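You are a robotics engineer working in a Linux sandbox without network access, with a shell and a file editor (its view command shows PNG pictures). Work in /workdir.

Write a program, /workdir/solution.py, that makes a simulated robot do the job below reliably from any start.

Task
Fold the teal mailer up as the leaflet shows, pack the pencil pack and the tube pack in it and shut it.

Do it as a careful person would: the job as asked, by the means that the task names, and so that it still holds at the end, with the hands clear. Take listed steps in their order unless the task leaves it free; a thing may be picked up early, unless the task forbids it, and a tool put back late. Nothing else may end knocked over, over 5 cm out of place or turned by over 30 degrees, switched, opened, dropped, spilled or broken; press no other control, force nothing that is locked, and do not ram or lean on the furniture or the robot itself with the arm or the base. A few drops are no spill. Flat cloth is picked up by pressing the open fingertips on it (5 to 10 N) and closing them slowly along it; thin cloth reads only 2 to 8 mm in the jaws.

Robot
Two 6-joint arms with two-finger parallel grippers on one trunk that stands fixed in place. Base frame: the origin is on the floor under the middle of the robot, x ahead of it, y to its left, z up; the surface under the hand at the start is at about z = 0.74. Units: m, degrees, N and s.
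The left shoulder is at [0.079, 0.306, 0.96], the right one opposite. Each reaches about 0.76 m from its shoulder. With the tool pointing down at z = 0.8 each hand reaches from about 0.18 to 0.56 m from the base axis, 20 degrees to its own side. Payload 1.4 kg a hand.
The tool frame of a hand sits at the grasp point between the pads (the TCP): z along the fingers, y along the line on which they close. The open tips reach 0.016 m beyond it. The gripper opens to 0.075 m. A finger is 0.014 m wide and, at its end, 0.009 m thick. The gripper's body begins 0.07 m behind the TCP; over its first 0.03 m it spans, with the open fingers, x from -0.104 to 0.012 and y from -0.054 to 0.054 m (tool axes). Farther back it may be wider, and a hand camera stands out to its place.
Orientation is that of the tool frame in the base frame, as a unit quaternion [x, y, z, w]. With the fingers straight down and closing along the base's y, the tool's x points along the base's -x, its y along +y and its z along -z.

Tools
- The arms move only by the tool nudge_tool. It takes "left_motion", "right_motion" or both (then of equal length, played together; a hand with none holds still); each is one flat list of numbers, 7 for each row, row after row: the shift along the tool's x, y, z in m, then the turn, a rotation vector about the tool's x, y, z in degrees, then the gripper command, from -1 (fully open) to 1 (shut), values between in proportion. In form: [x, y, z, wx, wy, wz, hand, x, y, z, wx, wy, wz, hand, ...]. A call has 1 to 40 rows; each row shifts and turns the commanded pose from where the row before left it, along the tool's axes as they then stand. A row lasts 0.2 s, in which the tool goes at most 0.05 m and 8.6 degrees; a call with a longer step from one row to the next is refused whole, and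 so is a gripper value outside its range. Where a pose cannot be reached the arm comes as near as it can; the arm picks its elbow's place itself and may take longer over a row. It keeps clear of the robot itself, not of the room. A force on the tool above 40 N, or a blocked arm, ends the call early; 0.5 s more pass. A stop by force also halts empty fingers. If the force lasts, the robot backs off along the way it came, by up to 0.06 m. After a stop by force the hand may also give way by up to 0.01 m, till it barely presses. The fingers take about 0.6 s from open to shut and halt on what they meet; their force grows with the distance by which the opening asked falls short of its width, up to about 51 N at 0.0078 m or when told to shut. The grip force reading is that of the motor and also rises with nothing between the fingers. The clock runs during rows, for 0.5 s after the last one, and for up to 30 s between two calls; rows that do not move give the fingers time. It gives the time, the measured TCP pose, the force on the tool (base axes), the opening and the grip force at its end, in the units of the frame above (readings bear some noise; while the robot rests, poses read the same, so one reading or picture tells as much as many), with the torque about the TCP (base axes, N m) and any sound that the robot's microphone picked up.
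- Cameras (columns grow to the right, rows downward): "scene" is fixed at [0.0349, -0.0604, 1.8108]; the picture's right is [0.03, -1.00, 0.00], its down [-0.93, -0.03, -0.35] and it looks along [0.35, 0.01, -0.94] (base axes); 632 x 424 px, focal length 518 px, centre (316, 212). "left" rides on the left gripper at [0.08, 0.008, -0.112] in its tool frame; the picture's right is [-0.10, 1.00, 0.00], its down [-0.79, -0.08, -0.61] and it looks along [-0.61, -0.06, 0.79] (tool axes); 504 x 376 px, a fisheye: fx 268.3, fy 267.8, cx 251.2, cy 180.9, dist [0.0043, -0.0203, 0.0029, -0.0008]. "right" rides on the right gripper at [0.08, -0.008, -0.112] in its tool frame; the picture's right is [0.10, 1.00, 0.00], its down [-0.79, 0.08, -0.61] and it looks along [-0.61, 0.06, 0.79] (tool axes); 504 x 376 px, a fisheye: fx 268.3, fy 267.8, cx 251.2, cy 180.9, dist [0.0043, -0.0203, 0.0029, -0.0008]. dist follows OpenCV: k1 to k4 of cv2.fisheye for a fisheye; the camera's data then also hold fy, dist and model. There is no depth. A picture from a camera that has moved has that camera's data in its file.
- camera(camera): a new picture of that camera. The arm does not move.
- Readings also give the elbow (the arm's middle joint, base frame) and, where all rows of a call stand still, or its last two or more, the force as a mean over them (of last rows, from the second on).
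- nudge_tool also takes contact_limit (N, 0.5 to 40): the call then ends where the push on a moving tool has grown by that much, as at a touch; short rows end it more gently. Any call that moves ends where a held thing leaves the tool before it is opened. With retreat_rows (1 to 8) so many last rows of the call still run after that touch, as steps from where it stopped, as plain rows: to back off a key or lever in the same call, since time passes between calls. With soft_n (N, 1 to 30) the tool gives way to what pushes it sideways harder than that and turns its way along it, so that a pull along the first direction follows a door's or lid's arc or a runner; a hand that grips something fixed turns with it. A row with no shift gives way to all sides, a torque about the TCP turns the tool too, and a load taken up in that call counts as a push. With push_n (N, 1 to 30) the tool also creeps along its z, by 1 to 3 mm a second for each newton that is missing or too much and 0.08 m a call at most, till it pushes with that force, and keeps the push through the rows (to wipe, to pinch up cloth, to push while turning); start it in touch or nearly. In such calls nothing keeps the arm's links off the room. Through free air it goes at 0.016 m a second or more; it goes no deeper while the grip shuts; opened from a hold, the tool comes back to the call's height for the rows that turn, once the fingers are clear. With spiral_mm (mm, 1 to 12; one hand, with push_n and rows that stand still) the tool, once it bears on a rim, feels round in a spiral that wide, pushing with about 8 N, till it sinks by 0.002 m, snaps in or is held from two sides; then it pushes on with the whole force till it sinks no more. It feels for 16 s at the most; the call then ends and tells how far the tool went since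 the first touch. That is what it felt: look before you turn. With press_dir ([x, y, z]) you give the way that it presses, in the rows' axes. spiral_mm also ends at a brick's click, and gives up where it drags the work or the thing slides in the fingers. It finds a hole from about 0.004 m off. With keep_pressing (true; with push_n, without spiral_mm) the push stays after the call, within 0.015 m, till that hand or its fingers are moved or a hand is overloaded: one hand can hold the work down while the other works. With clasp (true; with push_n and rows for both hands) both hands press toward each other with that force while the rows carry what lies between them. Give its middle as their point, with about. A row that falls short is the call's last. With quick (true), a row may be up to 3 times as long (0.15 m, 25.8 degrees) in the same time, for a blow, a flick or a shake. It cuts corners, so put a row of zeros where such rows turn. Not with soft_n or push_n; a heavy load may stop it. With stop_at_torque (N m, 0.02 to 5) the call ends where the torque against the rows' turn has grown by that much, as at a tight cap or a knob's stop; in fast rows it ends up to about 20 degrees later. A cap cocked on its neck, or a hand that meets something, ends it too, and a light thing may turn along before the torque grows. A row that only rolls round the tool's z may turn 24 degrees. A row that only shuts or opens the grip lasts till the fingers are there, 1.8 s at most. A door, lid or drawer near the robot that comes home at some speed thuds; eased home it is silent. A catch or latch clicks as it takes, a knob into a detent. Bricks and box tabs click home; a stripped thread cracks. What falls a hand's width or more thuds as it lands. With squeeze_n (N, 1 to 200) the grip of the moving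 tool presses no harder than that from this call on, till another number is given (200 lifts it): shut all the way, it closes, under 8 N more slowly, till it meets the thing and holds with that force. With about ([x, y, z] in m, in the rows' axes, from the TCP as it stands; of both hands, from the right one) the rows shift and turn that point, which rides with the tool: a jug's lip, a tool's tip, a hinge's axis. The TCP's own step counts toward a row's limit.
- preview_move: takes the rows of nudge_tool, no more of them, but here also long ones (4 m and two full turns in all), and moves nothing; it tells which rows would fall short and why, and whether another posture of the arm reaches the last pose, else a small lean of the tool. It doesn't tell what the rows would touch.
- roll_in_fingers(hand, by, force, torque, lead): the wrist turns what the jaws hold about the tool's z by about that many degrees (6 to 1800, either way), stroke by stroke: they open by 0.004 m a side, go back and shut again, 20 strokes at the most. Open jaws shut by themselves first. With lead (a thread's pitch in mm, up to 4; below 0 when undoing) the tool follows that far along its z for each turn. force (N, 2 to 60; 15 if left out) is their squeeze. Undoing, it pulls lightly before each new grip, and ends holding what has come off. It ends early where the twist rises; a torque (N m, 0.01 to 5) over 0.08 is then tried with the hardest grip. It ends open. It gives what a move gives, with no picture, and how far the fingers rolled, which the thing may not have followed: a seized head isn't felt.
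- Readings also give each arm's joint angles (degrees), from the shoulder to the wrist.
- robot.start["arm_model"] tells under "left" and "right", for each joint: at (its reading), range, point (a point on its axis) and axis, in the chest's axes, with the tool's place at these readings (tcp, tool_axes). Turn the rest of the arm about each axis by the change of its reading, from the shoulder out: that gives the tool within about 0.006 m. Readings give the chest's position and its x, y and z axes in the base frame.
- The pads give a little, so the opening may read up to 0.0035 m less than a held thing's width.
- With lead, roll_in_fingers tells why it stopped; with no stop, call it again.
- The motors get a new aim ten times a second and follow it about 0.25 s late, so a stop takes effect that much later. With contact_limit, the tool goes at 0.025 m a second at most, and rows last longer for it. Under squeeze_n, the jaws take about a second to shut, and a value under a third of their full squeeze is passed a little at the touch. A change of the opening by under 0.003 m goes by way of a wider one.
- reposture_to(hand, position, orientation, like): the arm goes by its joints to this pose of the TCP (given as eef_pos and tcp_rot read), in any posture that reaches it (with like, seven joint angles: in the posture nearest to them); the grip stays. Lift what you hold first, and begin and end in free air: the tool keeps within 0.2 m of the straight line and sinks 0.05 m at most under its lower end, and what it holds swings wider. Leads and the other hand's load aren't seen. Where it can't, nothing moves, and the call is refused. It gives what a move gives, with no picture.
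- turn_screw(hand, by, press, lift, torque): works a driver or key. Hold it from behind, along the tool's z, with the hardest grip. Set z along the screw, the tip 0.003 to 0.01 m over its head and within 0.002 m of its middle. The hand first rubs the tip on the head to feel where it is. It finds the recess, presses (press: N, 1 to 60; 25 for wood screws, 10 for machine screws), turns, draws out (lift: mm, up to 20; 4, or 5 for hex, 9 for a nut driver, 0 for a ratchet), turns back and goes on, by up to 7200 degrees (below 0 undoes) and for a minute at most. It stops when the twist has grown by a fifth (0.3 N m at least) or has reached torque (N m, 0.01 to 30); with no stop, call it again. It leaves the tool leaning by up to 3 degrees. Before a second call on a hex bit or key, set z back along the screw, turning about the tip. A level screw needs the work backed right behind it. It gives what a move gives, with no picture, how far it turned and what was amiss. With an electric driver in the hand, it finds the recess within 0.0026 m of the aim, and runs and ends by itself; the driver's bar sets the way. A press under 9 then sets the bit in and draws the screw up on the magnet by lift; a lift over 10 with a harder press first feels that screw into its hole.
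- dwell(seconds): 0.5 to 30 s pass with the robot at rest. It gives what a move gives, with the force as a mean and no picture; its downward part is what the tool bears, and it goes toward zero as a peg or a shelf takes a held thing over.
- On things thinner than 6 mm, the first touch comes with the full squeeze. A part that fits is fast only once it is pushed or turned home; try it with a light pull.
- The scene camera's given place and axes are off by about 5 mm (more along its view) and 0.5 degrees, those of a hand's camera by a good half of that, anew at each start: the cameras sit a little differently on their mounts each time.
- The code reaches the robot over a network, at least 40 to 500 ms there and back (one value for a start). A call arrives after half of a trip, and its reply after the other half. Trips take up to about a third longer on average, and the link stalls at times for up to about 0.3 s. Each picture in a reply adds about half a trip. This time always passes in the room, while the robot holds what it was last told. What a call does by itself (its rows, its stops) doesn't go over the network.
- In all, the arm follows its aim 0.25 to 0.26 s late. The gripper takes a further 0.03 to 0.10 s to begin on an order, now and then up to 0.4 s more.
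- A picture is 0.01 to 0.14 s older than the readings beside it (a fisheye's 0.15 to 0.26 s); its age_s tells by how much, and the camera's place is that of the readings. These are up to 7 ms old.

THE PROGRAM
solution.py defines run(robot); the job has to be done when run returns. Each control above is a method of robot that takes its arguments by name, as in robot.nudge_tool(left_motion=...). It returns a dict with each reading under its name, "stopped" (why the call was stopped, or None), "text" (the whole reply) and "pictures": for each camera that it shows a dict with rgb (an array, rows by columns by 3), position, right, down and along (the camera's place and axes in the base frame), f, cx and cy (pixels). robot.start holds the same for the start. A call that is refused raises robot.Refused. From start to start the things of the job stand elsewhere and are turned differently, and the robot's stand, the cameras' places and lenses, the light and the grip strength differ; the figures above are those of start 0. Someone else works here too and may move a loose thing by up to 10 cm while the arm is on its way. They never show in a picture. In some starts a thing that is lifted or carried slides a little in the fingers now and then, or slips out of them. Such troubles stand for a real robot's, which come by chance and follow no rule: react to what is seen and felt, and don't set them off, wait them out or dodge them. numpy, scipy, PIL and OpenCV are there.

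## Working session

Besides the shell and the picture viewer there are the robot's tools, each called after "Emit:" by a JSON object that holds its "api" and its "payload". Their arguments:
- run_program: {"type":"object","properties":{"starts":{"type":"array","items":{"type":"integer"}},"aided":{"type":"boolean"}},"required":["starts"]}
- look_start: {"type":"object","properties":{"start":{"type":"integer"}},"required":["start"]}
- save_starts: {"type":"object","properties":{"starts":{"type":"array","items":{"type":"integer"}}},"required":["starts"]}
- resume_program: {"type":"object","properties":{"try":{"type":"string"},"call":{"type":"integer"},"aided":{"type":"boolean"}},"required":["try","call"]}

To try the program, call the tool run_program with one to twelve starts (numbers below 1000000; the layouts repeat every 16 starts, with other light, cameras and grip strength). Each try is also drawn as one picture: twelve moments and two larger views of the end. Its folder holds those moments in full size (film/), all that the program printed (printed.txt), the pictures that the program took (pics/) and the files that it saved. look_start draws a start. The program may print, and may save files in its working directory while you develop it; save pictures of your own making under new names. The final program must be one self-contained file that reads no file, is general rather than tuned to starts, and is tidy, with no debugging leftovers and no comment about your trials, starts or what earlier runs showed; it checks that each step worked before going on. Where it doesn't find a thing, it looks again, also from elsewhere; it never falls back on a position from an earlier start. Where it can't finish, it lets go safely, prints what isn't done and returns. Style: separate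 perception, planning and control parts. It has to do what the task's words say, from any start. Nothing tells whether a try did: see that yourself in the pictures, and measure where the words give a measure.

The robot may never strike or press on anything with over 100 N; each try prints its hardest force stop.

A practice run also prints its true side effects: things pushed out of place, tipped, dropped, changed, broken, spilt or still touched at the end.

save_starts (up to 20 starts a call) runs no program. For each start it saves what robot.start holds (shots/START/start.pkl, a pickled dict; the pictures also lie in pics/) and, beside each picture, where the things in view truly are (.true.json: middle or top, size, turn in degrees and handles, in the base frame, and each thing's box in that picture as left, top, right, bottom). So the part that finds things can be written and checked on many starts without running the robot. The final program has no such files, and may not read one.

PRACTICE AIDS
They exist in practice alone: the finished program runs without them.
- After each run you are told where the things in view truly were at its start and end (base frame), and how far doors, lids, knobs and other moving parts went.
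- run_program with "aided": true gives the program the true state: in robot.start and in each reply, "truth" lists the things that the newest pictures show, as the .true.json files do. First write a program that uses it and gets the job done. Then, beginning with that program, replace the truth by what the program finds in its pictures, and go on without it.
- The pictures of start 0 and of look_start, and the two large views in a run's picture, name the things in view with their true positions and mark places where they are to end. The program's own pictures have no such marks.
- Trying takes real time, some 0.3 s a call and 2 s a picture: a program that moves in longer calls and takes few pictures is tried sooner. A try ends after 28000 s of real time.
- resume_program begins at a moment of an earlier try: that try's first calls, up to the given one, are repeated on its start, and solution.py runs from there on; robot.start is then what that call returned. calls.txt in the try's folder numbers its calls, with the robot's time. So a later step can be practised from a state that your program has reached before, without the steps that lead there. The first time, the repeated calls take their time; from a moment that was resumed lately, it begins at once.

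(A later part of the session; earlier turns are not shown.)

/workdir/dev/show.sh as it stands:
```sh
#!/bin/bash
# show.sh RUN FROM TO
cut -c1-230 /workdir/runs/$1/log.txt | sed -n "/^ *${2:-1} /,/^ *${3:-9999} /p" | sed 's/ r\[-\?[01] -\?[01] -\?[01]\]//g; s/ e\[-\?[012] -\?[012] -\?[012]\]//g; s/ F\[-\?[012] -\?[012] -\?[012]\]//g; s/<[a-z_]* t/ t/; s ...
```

```bash
cd /workdir; f(){ dev/show.sh $1 $2 $3 | sed 's/{.*//; s/pen\[[^|]*//' | cut -c1-150; }; f 077_start0 64 68; f 077_start0 74 78;  f 077_start0 89 92; f 077_start11 10 21; echo; f 077_start14 29 33; echo; f 077_start1 55 59; f 077_start7 61 64; f 077_start1 106 109; f 077_start11 40 43
```

```text
   64 LOOK left approach:8<pinch good n93 s0.89 a0.99 dM[5 -0 -0]   2.1s
65 tip_up:3 t196/299 [390 -2 -42]  |L[-30 -33 12] w74.8 
66 tip_up:5 t197/300 [390 -2 -42]  |L[-30 -33 6] e[0 -1 3] F[2 -0 6] w74.7 
67 tip_up:7 t199/302 [390 -2 -42]  |L[-32 -36 0] e[-2 -3 -1] r[-2 1 0] F[-1 3 29] w74.5 
68 tip_up:16 t200/303 [390 -3 -42]  |L[-31 -37 0] e[-1 -4 -1] r[-2 1 0] F[0 2 26] w67.1 
   74 LOOK left approach:8<pinch good n86 s0.88 a0.99 dM[6 -3 -1]   2.4s
75 tip_up:3 t217/324 [392 0 -42]  |L[-30 -33 11] w74.9 
76 tip_up:5 t218/326 [392 0 -42]  |L[-30 -33 6] e[-0 -1 3] F[-2 0 4] w74.9 
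77 tip_up:7 t220/328 [392 0 -42]  |L[-32 -37 0] e[-2 -4 -1] r[-2 1 0] F[-2 2 27] w74.4 
78 tip_up:16 t221/329 [391 0 -42]  |L[-36 -33 6] e[-6 -1 5] r[-1 2 0] w71.4 
89 tip_up:3 t247/363 [395 3 -43]  |L[-29 -33 10] w74.6 
90 tip_up:5 t249/365 [395 3 -43]  |L[-29 -33 5] F[-1 -1 4] w74.6 
91 tip_up:7 t251/369 [395 3 -43]  |L[-31 -37 -0] e[-1 -4 -1] r[-2 0 0] F[-1 1 28] w74.6 
92 tip_up:16 t252/370 [395 3 -42]  |L[-34 -33 5] e[-4 -1 4] w71.3 
10 tip_up:7 t35/102 [420 -96 -115]  |R[-59 -38 -1] e[1 -5 -2] r[-2 0 -0] F[-0 3 26] w74.9 
11 tip_up:16 t36/103 [419 -95 -115]  |R[-61 -38 -0] e[-1 -5 -1] r[-2 0 -0] F[1 1 27] w67.0 
12 tip_up:17 t39/106 [419 -95 -115] front=7 |R[-60 -36 -1] F[1 -3 24] w66.1 
13 tip_up:20 t43/109 [419 -95 -115] front=3 |R[-59 -29 -5] e[1 2 -7] F[-1 0 15] w52.2 
14 tip_up:23 t45/110 [419 -95 -115]  |R[-60 -41 13] e[-0 -12 11] r[-3 -0 -1] F[1 -2 3] w74.5 
15 tip_up:24 t48/112 [421 -97 -115]  |R[-60 -30 69] w74.7 
16 approach:7 t49/113 [421 -97 -115]  |R[-61 -34 22] w74.7 
   17 LOOK right approach:8<pinch good n86 s0.84 a0.98 dM[-1 -5 -1]   2.8s
18 tip_up:3 t54/125 [421 -97 -115]  |R[-61 -35 10] w74.7 
19 tip_up:5 t56/126 [421 -97 -115]  |R[-59 -33 7] e[1 -2 4] F[2 -0 5] w74.7 
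20 tip_up:7 t57/128 [421 -97 -115]  |R[-58 -39 -1] e[2 -6 -2] r[-2 0 -0] F[-0 2 28] w74.6 
21 tip_up:16 t58/129 [420 -97 -115]  |R[-56 -36 7] e[4 -3 6] w71.9 

29 retire:5 t99/215 [469 -61 140]  |R[-99 356 235] w75.0 
30 approach:7 t105/219 [469 -61 140]  |L[157 74 13] e[3 1 -2] w35.5 
   31 LOOK left approach:8<clamp good n107 s0.79 a0.97 dM[4 4 -1]   2.9s
32 clamp:10 t110/228 [469 -61 140]  |L[149 74 3] e[27 1 -2] r[1 -5 -1] F[18 -5 23] w35.6 
33 clamp:11 t111/229 [468 -61 140] be+=20 |L[120 74 17] e[22 1 -9] r[1 6 -1] w26.9 

55 approach:7 t161/254 [491 -51 -148]  |L[61 -134 11] e[1 -2 -4] w36.1 
   56 LOOK left approach:8<clamp good n130 s0.85 a0.94 dM[11 3 -1]   2.8s
57 clamp:10 t165/263 [491 -52 -148]  |L[60 -103 5] w36.1 
58 clamp:11 t169/266 [505 -69 -148]tilt3 back=3 front=40 |L[60 -64 42] e[-0 6 5] w2.5 
59 bend:2 t170/268 [515 -88 -148] back=0 front=20 |L[61 -52 40] w0.0 
   61 LOOK left approach:8<clamp good n102 s0.91 a0.95 dM[3 0 -1]   2.5s
62 clamp:10 t170/276 [376 7 -146]  |L[-32 -104 5] w35.8 
63 clamp:11 t173/279 [390 -12 -147]tilt4 back=3 front=36 |L[-30 -65 41] e[-0 5 4] w2.1 
64 bend:2 t175/281 [398 -26 -146] back=-0 front=19 |L[-30 -55 39] e[0 -2 -3] w0.0 
106 approach:7 t283/440 [392 -21 -179]  |L[23 -28 -3] e[3 -8 -6] r[-2 -0 0] F[2 -1 21] w0.0 |R[-0 285 14] w35.7 
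   107 LOOK right approach:8<clamp good n100 s0.79 a0.97 dM[7 9 -1] front 71/67  1.7s
108 clamp:10 t286/449 [392 -21 -179]  |L[23 -29 -3] e[3 -8 -6] r[-2 -1 0] F[1 -2 21] w0.0 |R[-1 255 5] w35.7 
109 clamp:11 t290/453 [392 -22 -179] lid=3 tuck=39 |L[22 -29 -3] e[3 -7 -6] r[-2 -1 0] F[1 -2 22] w0.0 |R[-1 232 30] e[-1 8 -1] F[-1 3 0] w8.1 
40 approach:7 t105/175 [423 -100 -115]  |R[-29 -134 14] w36.0 
   41 LOOK right approach:8<clamp good n93 s0.91 a0.95 dM[-2 -3 -1]   3.4s
42 clamp:10 t111/182 [423 -100 -115]  |R[-28 -103 5] w36.0 
43 clamp:11 t114/186 [442 -106 -115]tilt4 back=3 front=33 |R[-31 -69 36] w8.7 
```

```bash
cd /workdir; wc -l src/*.py
```

```text
   264 src/a_geometry.py
   172 src/b1_finding.py
   158 src/b2_planning.py
   261 src/b3_strokes.py
   211 src/b4_plans.py
   431 src/b_perception.py
   210 src/c_control.py
   393 src/d_skills.py
   221 src/e_job.py
  2321 total
```

```bash
cd /workdir; cat src/d_skills.py
```

```text
from c_control import *


class Flaps:
    """Pinching up, clamping and bending the flaps of the blank, and carrying it by them."""

    def __init__(self, rig):
        self.rig = rig

    def pinch(self, handle):
        """Lift a flat flap, and again if its edge slips off the finger."""
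        for _ in range(3):
            M = self.rig.approach(handle.hand, lambda M: [handle.pinching(M, handle.root, w) for w in (60, 22)], squeeze_n=200)
            if self.rig.belief.angle(handle.name) > 15 or self.tip_up(handle, M):
                return

    def tip_up(self, handle, M):
        """One finger holds the flap's root down while the other tips its edge up; tells whether the edge stayed on it."""
        rig, hand, arm, press = self.rig, handle.hand, self.rig.arms[handle.hand], handle.PRESS
        rig.move(hand, handle.pinching(M, handle.root, 10), shift=0.004)
        x = handle.root - 0.7 * (handle.where(M, arm.pose, handle.HEEL)[0] - handle.root)
        rig.move(hand, handle.pinching(M, x, 3, press=1), shift=0.002)
        x = handle.where(M, arm.pose, handle.HEEL)[0]
        rig.move(hand, handle.pinching(M, x, 1, press=press))
        flex = handle.where(M, arm.pose, handle.HEEL) - (x, 1)

        def on_heel(*keys):
            heel = -(arm.width / 2 + FINGER) / MM
            x, w = handle.where(M, arm.pose, heel) - flex
            return [handle.pinching(M, x, w + up, lift, share * press, heel, opening) for lift, share, opening, up in keys]

        rig.expect(20, {handle.name: 12})
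        rig.move(hand, handle.pinching(M, x, 1, 0, press, handle.HEEL + 2.5, handle.length - 2), hold=4, squeeze_n=11)
        rig.move(hand, on_heel((0.2, 1, handle.length - 4, 0)), degrees=0.9)
        held = False
        with contextlib.suppress(Slip):
            rig.move(hand, on_heel(*((t, 1.06 - 0.3 * t, handle.length - 6, 0) for t in np.arange(2, 7) / 6)), degrees=3.2, squeeze_n=15)
            held = arm.width > (handle.length - 4) * MM
        ways = on_heel((1, 0.4 * held, 75, 0), (1, 0, 75, 2), (0.85, 0, 75, 24), (0.1, 0, 75, 69))
        rig.move(hand, ways[0], hold=2, squeeze_n=200)
        rig.move(hand, ways[1:], shift=0.02)
        rig.belief.disturb(3 * MM, 2)
        return held

    def clamp(self, handle, standing, depth=DEPTH):
        """Close the jaws on a lifted flap; gives the angle at which they hold it."""
        rig, hand = self.rig, handle.hand

        def entry(M):
            return handle.entry(M, max(rig.belief.angle(handle.name), 20), depth, standing)

        ways = entry(rig.approach(hand, lambda M: entry(M)["near"], squeeze_n=200))
        need(rig.belief.angle(handle.name) > (28 if standing else 13), f"the {handle.name} flap lies too low to be clamped")
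        rig.expect(20, {handle.name: 45})
        rig.move(hand, ways["astride"], shift=0.012 if standing else 0.008)
        rig.move(hand, ways["close"], 0.006, 4, 1)
        self.check_clamp(handle)
        return 88 if standing else 62

    def check_clamp(self, handle):
        need(0.7 * MM < self.rig.arms[handle.hand].width < 5.5 * MM, f"the {handle.name} flap is not in the jaws")

    def bend(self, handle, M, start, end, depth=DEPTH):
        angles = np.linspace(start, end, int(abs(end - start) / 8) + 2)[1:]
        self.rig.move(handle.hand, [handle.held(M, a, depth, press=1 + 3 * (a > 125)) for a in angles], degrees=7)

    def carry(self, handle, path, angle, depth=DEPTH):
        self.rig.belief.expect_place(path[len(path) // 2], 0.06, 25)
        self.rig.move(handle.hand, [handle.held(M, angle, depth, up=2) for M in path], 0.03, 7)
        self.check_clamp(handle)
        self.rig.belief.expect_place(path[-1], 7 * MM, 3.5)

    def release(self, handle, M, angle, rest, depth=DEPTH):
        """Ease the flap back toward its rest as far as the arm can follow, and let it go."""
        rig, hand = self.rig, handle.hand
        eased = next((a for a in np.arange(max(rest + 8, 45), angle, 5)
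                      if least_comfort(hand, [handle.held(M, a, d) for d in (depth, -30)]) > 8), angle)
        self.bend(handle, M, angle, eased, depth)
        rig.move(hand, handle.held(M, eased, depth, 30), hold=2)
        rig.move(hand, next((way for way in (handle.held(M, eased, d, 30) for d in (-30, -15)) if comfort(hand, way) > 3),
                            handle.held(M, eased, -5, 30)), shift=0.02)
        rig.expect(8, {handle.name: rest})
        rig.belief.disturb((eased - rest) * 0.3 * MM, 2)

    def hop(self, hop):
        rig, handle = self.rig, hop.handle
        if hop.pinch:
            self.pinch(hop.pinch)
            if hop.pinch.hand != handle.hand:
                rig.retire(hop.pinch.hand)
        before = rig.belief.angle(handle.name) * (not hop.pinch)
        angle = self.clamp(handle, hop.standing)
        M, shape = rig.M, apply(inverse(rig.M), rig.belief.points())
        if hop.angle != angle:
            self.bend(handle, M, angle, hop.angle)
        path = slide(M, hop.path[-1], shape, rig.room)
        self.carry(handle, path, hop.angle)
        self.release(handle, path[-1], hop.angle, max(before, rest_angle(hop.angle)))

    def crease_front(self, stations):
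        """Bend the front wall far over, so that it stays up, and bring the blank to the next station."""
        rig, side = self.rig, stations.side
        handle, depth = Handle("front", HAND_AT[side], -side, -30 * side), 15
        angle = self.clamp(handle, True, depth)
        M = rig.M
        rig.expect(20, {"front": 70})
        self.bend(handle, M, angle, 154, depth)
        self.bend(handle, M, 154, 88, depth)
        path = slide(M, stations.back, apply(inverse(M), rig.belief.points()), rig.room)
        self.carry(handle, path, 88, depth)
        self.release(handle, path[-1], 88, 78, depth)
        rig.expect(5, {name: min(rig.belief.angle(name), 12) for name in ("front ear+", "front ear-")})

    def crease_back(self, side):
        """With the floor held down, pull the back wall up by the tuck and push it far over by the lid."""
        rig, hand, holder = self.rig, HAND_AT[side], HAND_AT[-side]
        if rig.belief.angle("tuck") < 18:
            margin, handle = Porter(rig.belief, rig.room).pinch("tuck", rig.M)
            need(margin > 2, "the tuck flap is out of reach")
            rig.retire(OTHER[handle.hand])
            self.pinch(handle)
        rig.retire(hand)
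        M = rig.approach(holder, lambda M: [floor_hold(M, side, up) for up in (90, 40)])
        rig.move(holder, floor_hold(M, side, 2, 1), shift=0.008)
        rig.move(holder, floor_hold(M, side, 0, 20))
        rig.expect(8, {"front": min(rig.belief.angle("front"), 70)})
        self.clamp(Handle("tuck", hand, side, 0, -10), False)
        handle = Handle("back", hand, side, 0, -10)
        ways = back_wall_ways(rig.M, handle)
        rig.expect(25, {"back": 45, "lid": -15, "tuck": 20})
        rig.move(hand, ways["pull"] + ways["lower"])
        self.check_clamp(handle)
        rig.move(hand, ways["open"], hold=2)
        rig.move(hand, ways["slide"], shift=0.015)
        rig.move(hand, ways["clamp"], hold=3)
        self.check_clamp(handle)
        rig.expect(20, {"back ear+": -25, "back ear-": -25})
        rig.move(hand, ways["fold"], shift=0.015)
        rig.move(holder, [floor_hold(M, side, up, 0, out) for up, out in ((0, 0), (47, 22), (72, 42), (110, 115))], shift=0.02)
        for way in ways["crease"]:
            rig.move(hand, way, hold=1)
        rig.move(hand, ways["stand"], shift=0.015)
        rig.move(hand, ways["free"], hold=2)
        rig.move(hand, ways["leave"], shift=0.02)
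        rig.expect(6, {"back": 86, "lid": -42, "tuck": 11})
        rig.expect(12, {"back ear+": -40, "back ear-": -40})
        rig.belief.disturb(4 * MM, 2)


class Sides:
    """Turning the ears in and rolling the side walls over them."""

    def __init__(self, rig):
        self.rig = rig

    def hold_front(self, side, u, w, lean):
        rig, hand = self.rig, HAND_AT[side]
        M = rig.approach(hand, lambda M: [front_hold(M, side, u, 85, lean, 35, rig.belief.angle("front"))], squeeze_n=200)
        rig.move(hand, [front_hold(M, side, u, 45, lean, 35, rig.belief.angle("front")), front_hold(M, side, u, w, lean, 35)], shift=0.015)
        rig.move(hand, front_hold(M, side, u, w, lean), hold=3)
        need(0.7 * MM < rig.arms[hand].width < 5.5 * MM, "the front wall is not in the jaws")
        rig.expect(3, {"front": 89})

    def hold_wall(self, side):
        rig, hand = self.rig, HAND_AT[side]
        M = rig.approach(hand, lambda M: [wall_hold(M, side, 30, 65)], squeeze_n=200)
        rig.move(hand, wall_hold(M, side, 30, -6), shift=0.015)
        rig.move(hand, wall_hold(M, side, 7.5, -6), hold=3)
        need(6 * MM < rig.arms[hand].width < 13 * MM, "the side wall is not in the jaws")

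    def pin(self, side, station, press):
        """Slide the held mailer to a station and press it on the table there."""
        rig, hand = self.rig, HAND_AT[side]
        T = station @ inverse(rig.M) @ rig.arms[hand].way.T
        rig.move(hand, [Way(T), Way(T, force=-press * UP)], 0.012, 4)
        rig.belief.expect_place(station, 6 * MM, 3)

    def turn_ear(self, side, wall):
        rig, hand, name = self.rig, HAND_AT[side], wall + " ear" + TAG[side]
        for attempt in range(4):
            M = rig.approach(hand, lambda M: ear_ways(M, side, wall)["above"])
            if rig.belief.angle(name) > (80 if attempt < 2 else 70):
                return
            ways = ear_ways(M, side, wall)
            rig.expect(35, {name: 65})
            for part, shift in (("behind", 0.015), ("hook", 0.012), ("sweep", 0.010), ("leave", 0.015)):
                rig.move(hand, ways[part], shift)
            rig.expect(5, {n: rig.belief.angle(n) for n in ("back", "lid")})
        raise Setback(f"the {name} does not stay turned in")

    def stand_back_wall(self, side):
        """Take the back ear and set its wall square."""
        rig, hand = self.rig, HAND_AT[side]
        M = rig.approach(hand, lambda M: [ear_grip(M, side, rig.belief.angle("back"), 34, 45)])
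        wall = rig.belief.angle("back")
        rig.move(hand, [ear_grip(M, side, wall, 34), ear_grip(M, side, wall, 0)], shift=0.012, hold=2)
        rig.move(hand, ear_grip(M, side, 93, 0, press=3), degrees=3)
        rig.move(hand, [ear_grip(M, side, 90, 0), ear_grip(M, side, 90, 30)], hold=2)
        rig.move(hand, ear_grip(M, side, 90, 30, 45), shift=0.02)
        rig.expect(3, {"back": 87})

    def roll_wall(self, side, last):
        """The holder tips the box so that a fingertip gets under the side flap, which is then rolled over the ears."""
        rig, hand, holder = self.rig, HAND_AT[side], HAND_AT[-side]
        creases = [name + TAG[side] for name in ("outer", "top", "inner")]
        M = rig.approach(hand, lambda M: [side_tip(M, side, 240, 60)])
        hold, curl = inverse(M) @ rig.arms[holder].way.T, rig.belief.angle(creases[2])
        rig.move(hand, side_tip(M, side, 228, 14), shift=0.015)
        rig.move(holder, [Way(M @ hold), Way(tilted(M, side, 9) @ hold)], degrees=3)
        rig.move(hand, [side_tip(M, side, 196, 15), side_tip(M, side, 190, 22)], shift=0.012)
        rig.move(holder, [Way(M @ hold), Way(M @ hold, force=-10 * UP)], degrees=3)
        rig.expect(30, dict.fromkeys(creases, 45))
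        ways = [side_way(M, side, key, curl) for key in SIDE_KEYS]
        rig.move(hand, ways[:4], 0.012, 4)
        rig.move(hand, ways[4:6], 0.008, 4)
        if last:
            rig.let_go(holder)
            rig.retire(holder)
        rig.move(hand, ways[6:-2], 0.012, 4)
        rig.move(hand, Way(ways[-2].T, 0), 0.012, 4, 5, squeeze_n=22)
        rig.move(hand, Way(ways[-1].T, 0, -3 * UP), degrees=3, hold=3, squeeze_n=8)
        need(6 * MM < rig.arms[hand].width < 13 * MM, "the side wall is not doubled up in the jaws")
        rig.move(hand, wall_hold(M, side, 8.2), hold=3, squeeze_n=200)
        rig.move(hand, wall_hold(M, side, 8.2, -10, 14), shift=0.003, hold=1)
        rig.expect(1.5, {creases[0]: 90})
        rig.expect(4, {creases[1]: 76, creases[2]: 103})
        rig.expect(2, {wall + " ear" + TAG[side]: 90 for wall in ("front", "back")})
        rig.belief.disturb(4 * MM, 3)
        rig.let_go(hand)

    def stands(self, side):
        """Look whether a rolled side wall has stayed shut or has sprung open."""
        rig, hand = self.rig, HAND_AT[side]
        creases = [name + TAG[side] for name in ("outer", "top", "inner")]
        rig.move(hand, rig.route(hand, ridge_way(rig.M, side, 115)))
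        return rig.choose(hand, {}, dict(zip(creases, (50, 38, 66)))) == 0

    def press_ridge(self, side):
        """Press on a side wall till its tab clicks into the floor."""
        rig, hand, clicks = self.rig, HAND_AT[side], self.rig.clicks
        rig.move(hand, ridge_way(rig.M, side, 66), shift=0.015)
        for press in (6, 13, 19):
            rig.move(hand, ridge_way(rig.M, side, 62, press))
            if rig.clicks > clicks:
                break
        rig.move(hand, [ridge_way(rig.M, side, 64), ridge_way(rig.M, side, 115)], shift=0.015)


class Packs:
    """Picking the packs up and setting them down."""

    def __init__(self, rig):
        self.rig = rig

    def spot(self, pack, hand, expected, radius=0.16):
        """A pack's pose from a hand's camera, if it lies near the expected one."""
        rig = self.rig
        P, quality = find_pack(rig.sighting(rig.view(hand)), pack, rig.room, expected[2, 3], expected[:3, 3], radius)
        return P @ pose(R=turn(UP, 180 * (apart(P, expected)[1] > 90))) if quality > pack.clear else None

    def take(self, pack, P, plan, opening):
        """Lift a pack lying at P as planned; the plan is made again if a close look finds it elsewhere."""
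        rig = self.rig
        for _ in range(3):
            transfer = plan(P)
            need(transfer, f"the {pack.name} cannot be gripped where it lies")
            hand, arm = transfer.hand, rig.arms[transfer.hand]
            rig.retire(OTHER[hand])
            rig.go(hand, Way(shifted(P @ transfer.pick, UP * 0.075), OPEN), squeeze_n=200)
            expected, P = P, self.spot(pack, hand, P)
            rig.room.packs.pop(pack, None)
            if P is None:
                rig.room.empty.setdefault(pack, []).append(expected[:3, 3])
                raise Setback(f"the {pack.name} is no longer there")
            if apart(P, expected)[0] < 0.025 and apart(P, expected)[1] < 10:
                break
        else:
            raise Setback(f"the {pack.name} does not keep still")
        pick = P @ transfer.pick
        rig.move(hand, [Way(shifted(pick, UP * 0.04), opening), Way(shifted(pick, -UP * 0.006), force=-3 * UP)], shift=0.012)
        pick = shifted(pick, UP * np.clip(arm.pose[2, 3] - pick[2, 3] + 0.006, -0.008, 0.004))
        rig.move(hand, [Way(pick), Way(pick), Way(pick, 0)], hold=6, squeeze_n=30)
        self.check_grip(pack, hand)
        rig.move(hand, Way(shifted(pick, UP * 0.075)), shift=0.02)
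        return transfer

    def put(self, pack, transfer, place):
        """Set the held pack down with the hand at this pose; gives the pack's pose."""
        rig, hand, arm = self.rig, transfer.hand, self.rig.arms[transfer.hand]
        self.check_grip(pack, hand)
        rig.move(hand, [Way(shifted(place, UP * up)) for up in (0.06, 0.012)] + [Way(place, force=-3 * UP)], shift=0.012)
        self.check_grip(pack, hand)
        here, slack = arm.pose, pack.size[1] + 0.009
        rig.move(hand, [Way(here)] + [Way(here, slack) for _ in range(4)] + [Way(shifted(here, UP * 0.065)), Way(shifted(here, UP * 0.085), OPEN)],
                 shift=0.02, squeeze_n=200)
        Q = here @ inverse(transfer.grip)
        return pose([*Q[:2, 3], (place @ inverse(transfer.grip))[2, 3]], turn(UP, yaw_of(Q)))

    def set_aside(self, pack, P, plan):
        transfer = self.take(pack, P, plan, 0.07)
        self.rig.move(transfer.hand, self.rig.route(transfer.hand, Way(shifted(transfer.place, UP * 0.075))), shift=0.03)
        self.rig.room.packs[pack] = self.put(pack, transfer, transfer.place)

    def stow(self, pack, P, plan, opening):
        """Move a pack into the mailer, which is looked at again from just above, and see where it has come to lie."""
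        rig, room = self.rig, self.rig.room
        transfer = self.take(pack, P, plan, opening)
        place = inverse(rig.M) @ transfer.place

        def above(M):
            room.packs[pack] = M @ shifted(place, UP * 0.085) @ inverse(transfer.grip)
            return [Way(M @ shifted(place, UP * 0.085))]

        try:
            M = rig.approach(transfer.hand, above, but=pack, shift=0.03)
        finally:
            del room.packs[pack]
        expected = self.put(pack, transfer, M @ place)
        seen = self.spot(pack, transfer.hand, expected, 0.09)
        room.packed[pack] = inverse(M) @ (expected if seen is None else seen)

    def check_grip(self, pack, hand):
        need(abs(self.rig.arms[hand].width - pack.size[1] + 2 * MM) < 6 * MM, f"the {pack.name} is not in the jaws")


class Lid:
    """Standing the lid up, turning its wings and tuck flap in, and lowering it."""

    def __init__(self, rig):
        self.rig = rig

    def stand(self):
        rig = self.rig

        def ways(M):
            return raise_lid_ways(M, rig.belief.angle("back") + rig.belief.angle("lid"))

        way = ways(rig.approach("right", lambda M: [backed(ways(M)["astride"][0], 0.11)], squeeze_n=200))
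        rig.expect(20, {"lid": -25})
        rig.move("right", way["astride"], shift=0.015)
        rig.move("right", way["raise"], 0.010, 5)
        rig.move("right", way["clamp"], hold=3)
        need(0.7 * MM < rig.arms["right"].width < 5.5 * MM, "the lid is not in the jaws")
        rig.move("right", way["hold"])
        rig.expect(3, {"back": 90, "lid": -1})
        rig.expect(6, {"tuck": 6})

    def turn_wing(self, wing):
        rig, hand = self.rig, wing.hand
        ways = wing.ways(rig.approach(hand, lambda M: wing.ways(M)["above"]))
        rig.expect(35, {wing.name: 60})
        rig.move(hand, ways["behind"], shift=0.02)
        rig.move(hand, ways["turn"], shift=0.008)
        rig.move(hand, ways["roll"], shift=0.008)
        rig.move(hand, ways["clamp"], shift=0.008, hold=3)
        need(0.7 * MM < rig.arms[hand].width < 8 * MM, f"the {hand} wing and the lid are not in the jaws")
        rig.move(hand, ways["hold"])
        rig.expect(2, {wing.name: 172})
        rig.belief.disturb(3 * MM, 2)

    def leave_wing(self, wing):
        self.rig.move(wing.hand, wing.ways(self.rig.M)["leave"], shift=0.012)
        self.rig.expect(10, {wing.name: 96})

    def lower(self):
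        """The left hand turns the lid while the right one keeps the tuck flap bent, till it is inside the front wall."""
        rig = self.rig
        M = rig.approach("right", lambda M: [backed(tuck_way(M, 0, -15, 4), 0, 0.035)])
        rig.expect(35, {"tuck": 50})
        rig.move("right", tuck_way(M, 0, -15, 4), shift=0.02)
        rig.move("right", [tuck_way(M, 0, *key) for key in TUCK_KEYS], shift=0.008)
        rig.expect(35, {"lid": 30})
        for keys in STEER_KEYS:
            rig.move_together(dict(zip(HANDS, map(list, zip(*(steer_ways(M, *key) for key in keys))))), shift=0.02)

        def clamp(opening=0, p=LEFT_WING.clamp, force=(0, 0, 0)):
            return LEFT_WING.on_lid(M, p, 71, opening, force)

        rig.move_together({"left": clamp(force=(0, 0, 2)), "right": [tuck_way(M, 71, 100, -22, 28, 0), tuck_way(M, 71, 100, -22, 22, 0, 12),
                                                                   at(M, (0, -64, 120), aim(35, -15, 0))]}, shift=0.012)
        rig.move("right", [lid_top(M, -30, 112), lid_top(M, -32, 93, 2)], shift=0.008)
        rig.move("left", [clamp(8), clamp(8), clamp(12, (75, 68, 0)), clamp(12, (125, 95, -4))], shift=0.01)
        rig.expect(10, {LEFT_WING.name: 100})
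        self.press_down(M)

    def press_down(self, M):
        rig = self.rig
        rig.move("right", [lid_top(M, -34, 80, 3), lid_top(M, -36, 65, 5)], shift=0.006)
        rig.move("right", lid_top(M, -36, 62, 7), shift=0.003)
        rig.move("right", [lid_top(M, -36, w) for w in (66, 80, 130)], shift=0.008)
        rig.expect(20, {"lid": 80})
        rig.expect(8, {"tuck": 88})
        rig.belief.disturb(8 * MM, 5)
```

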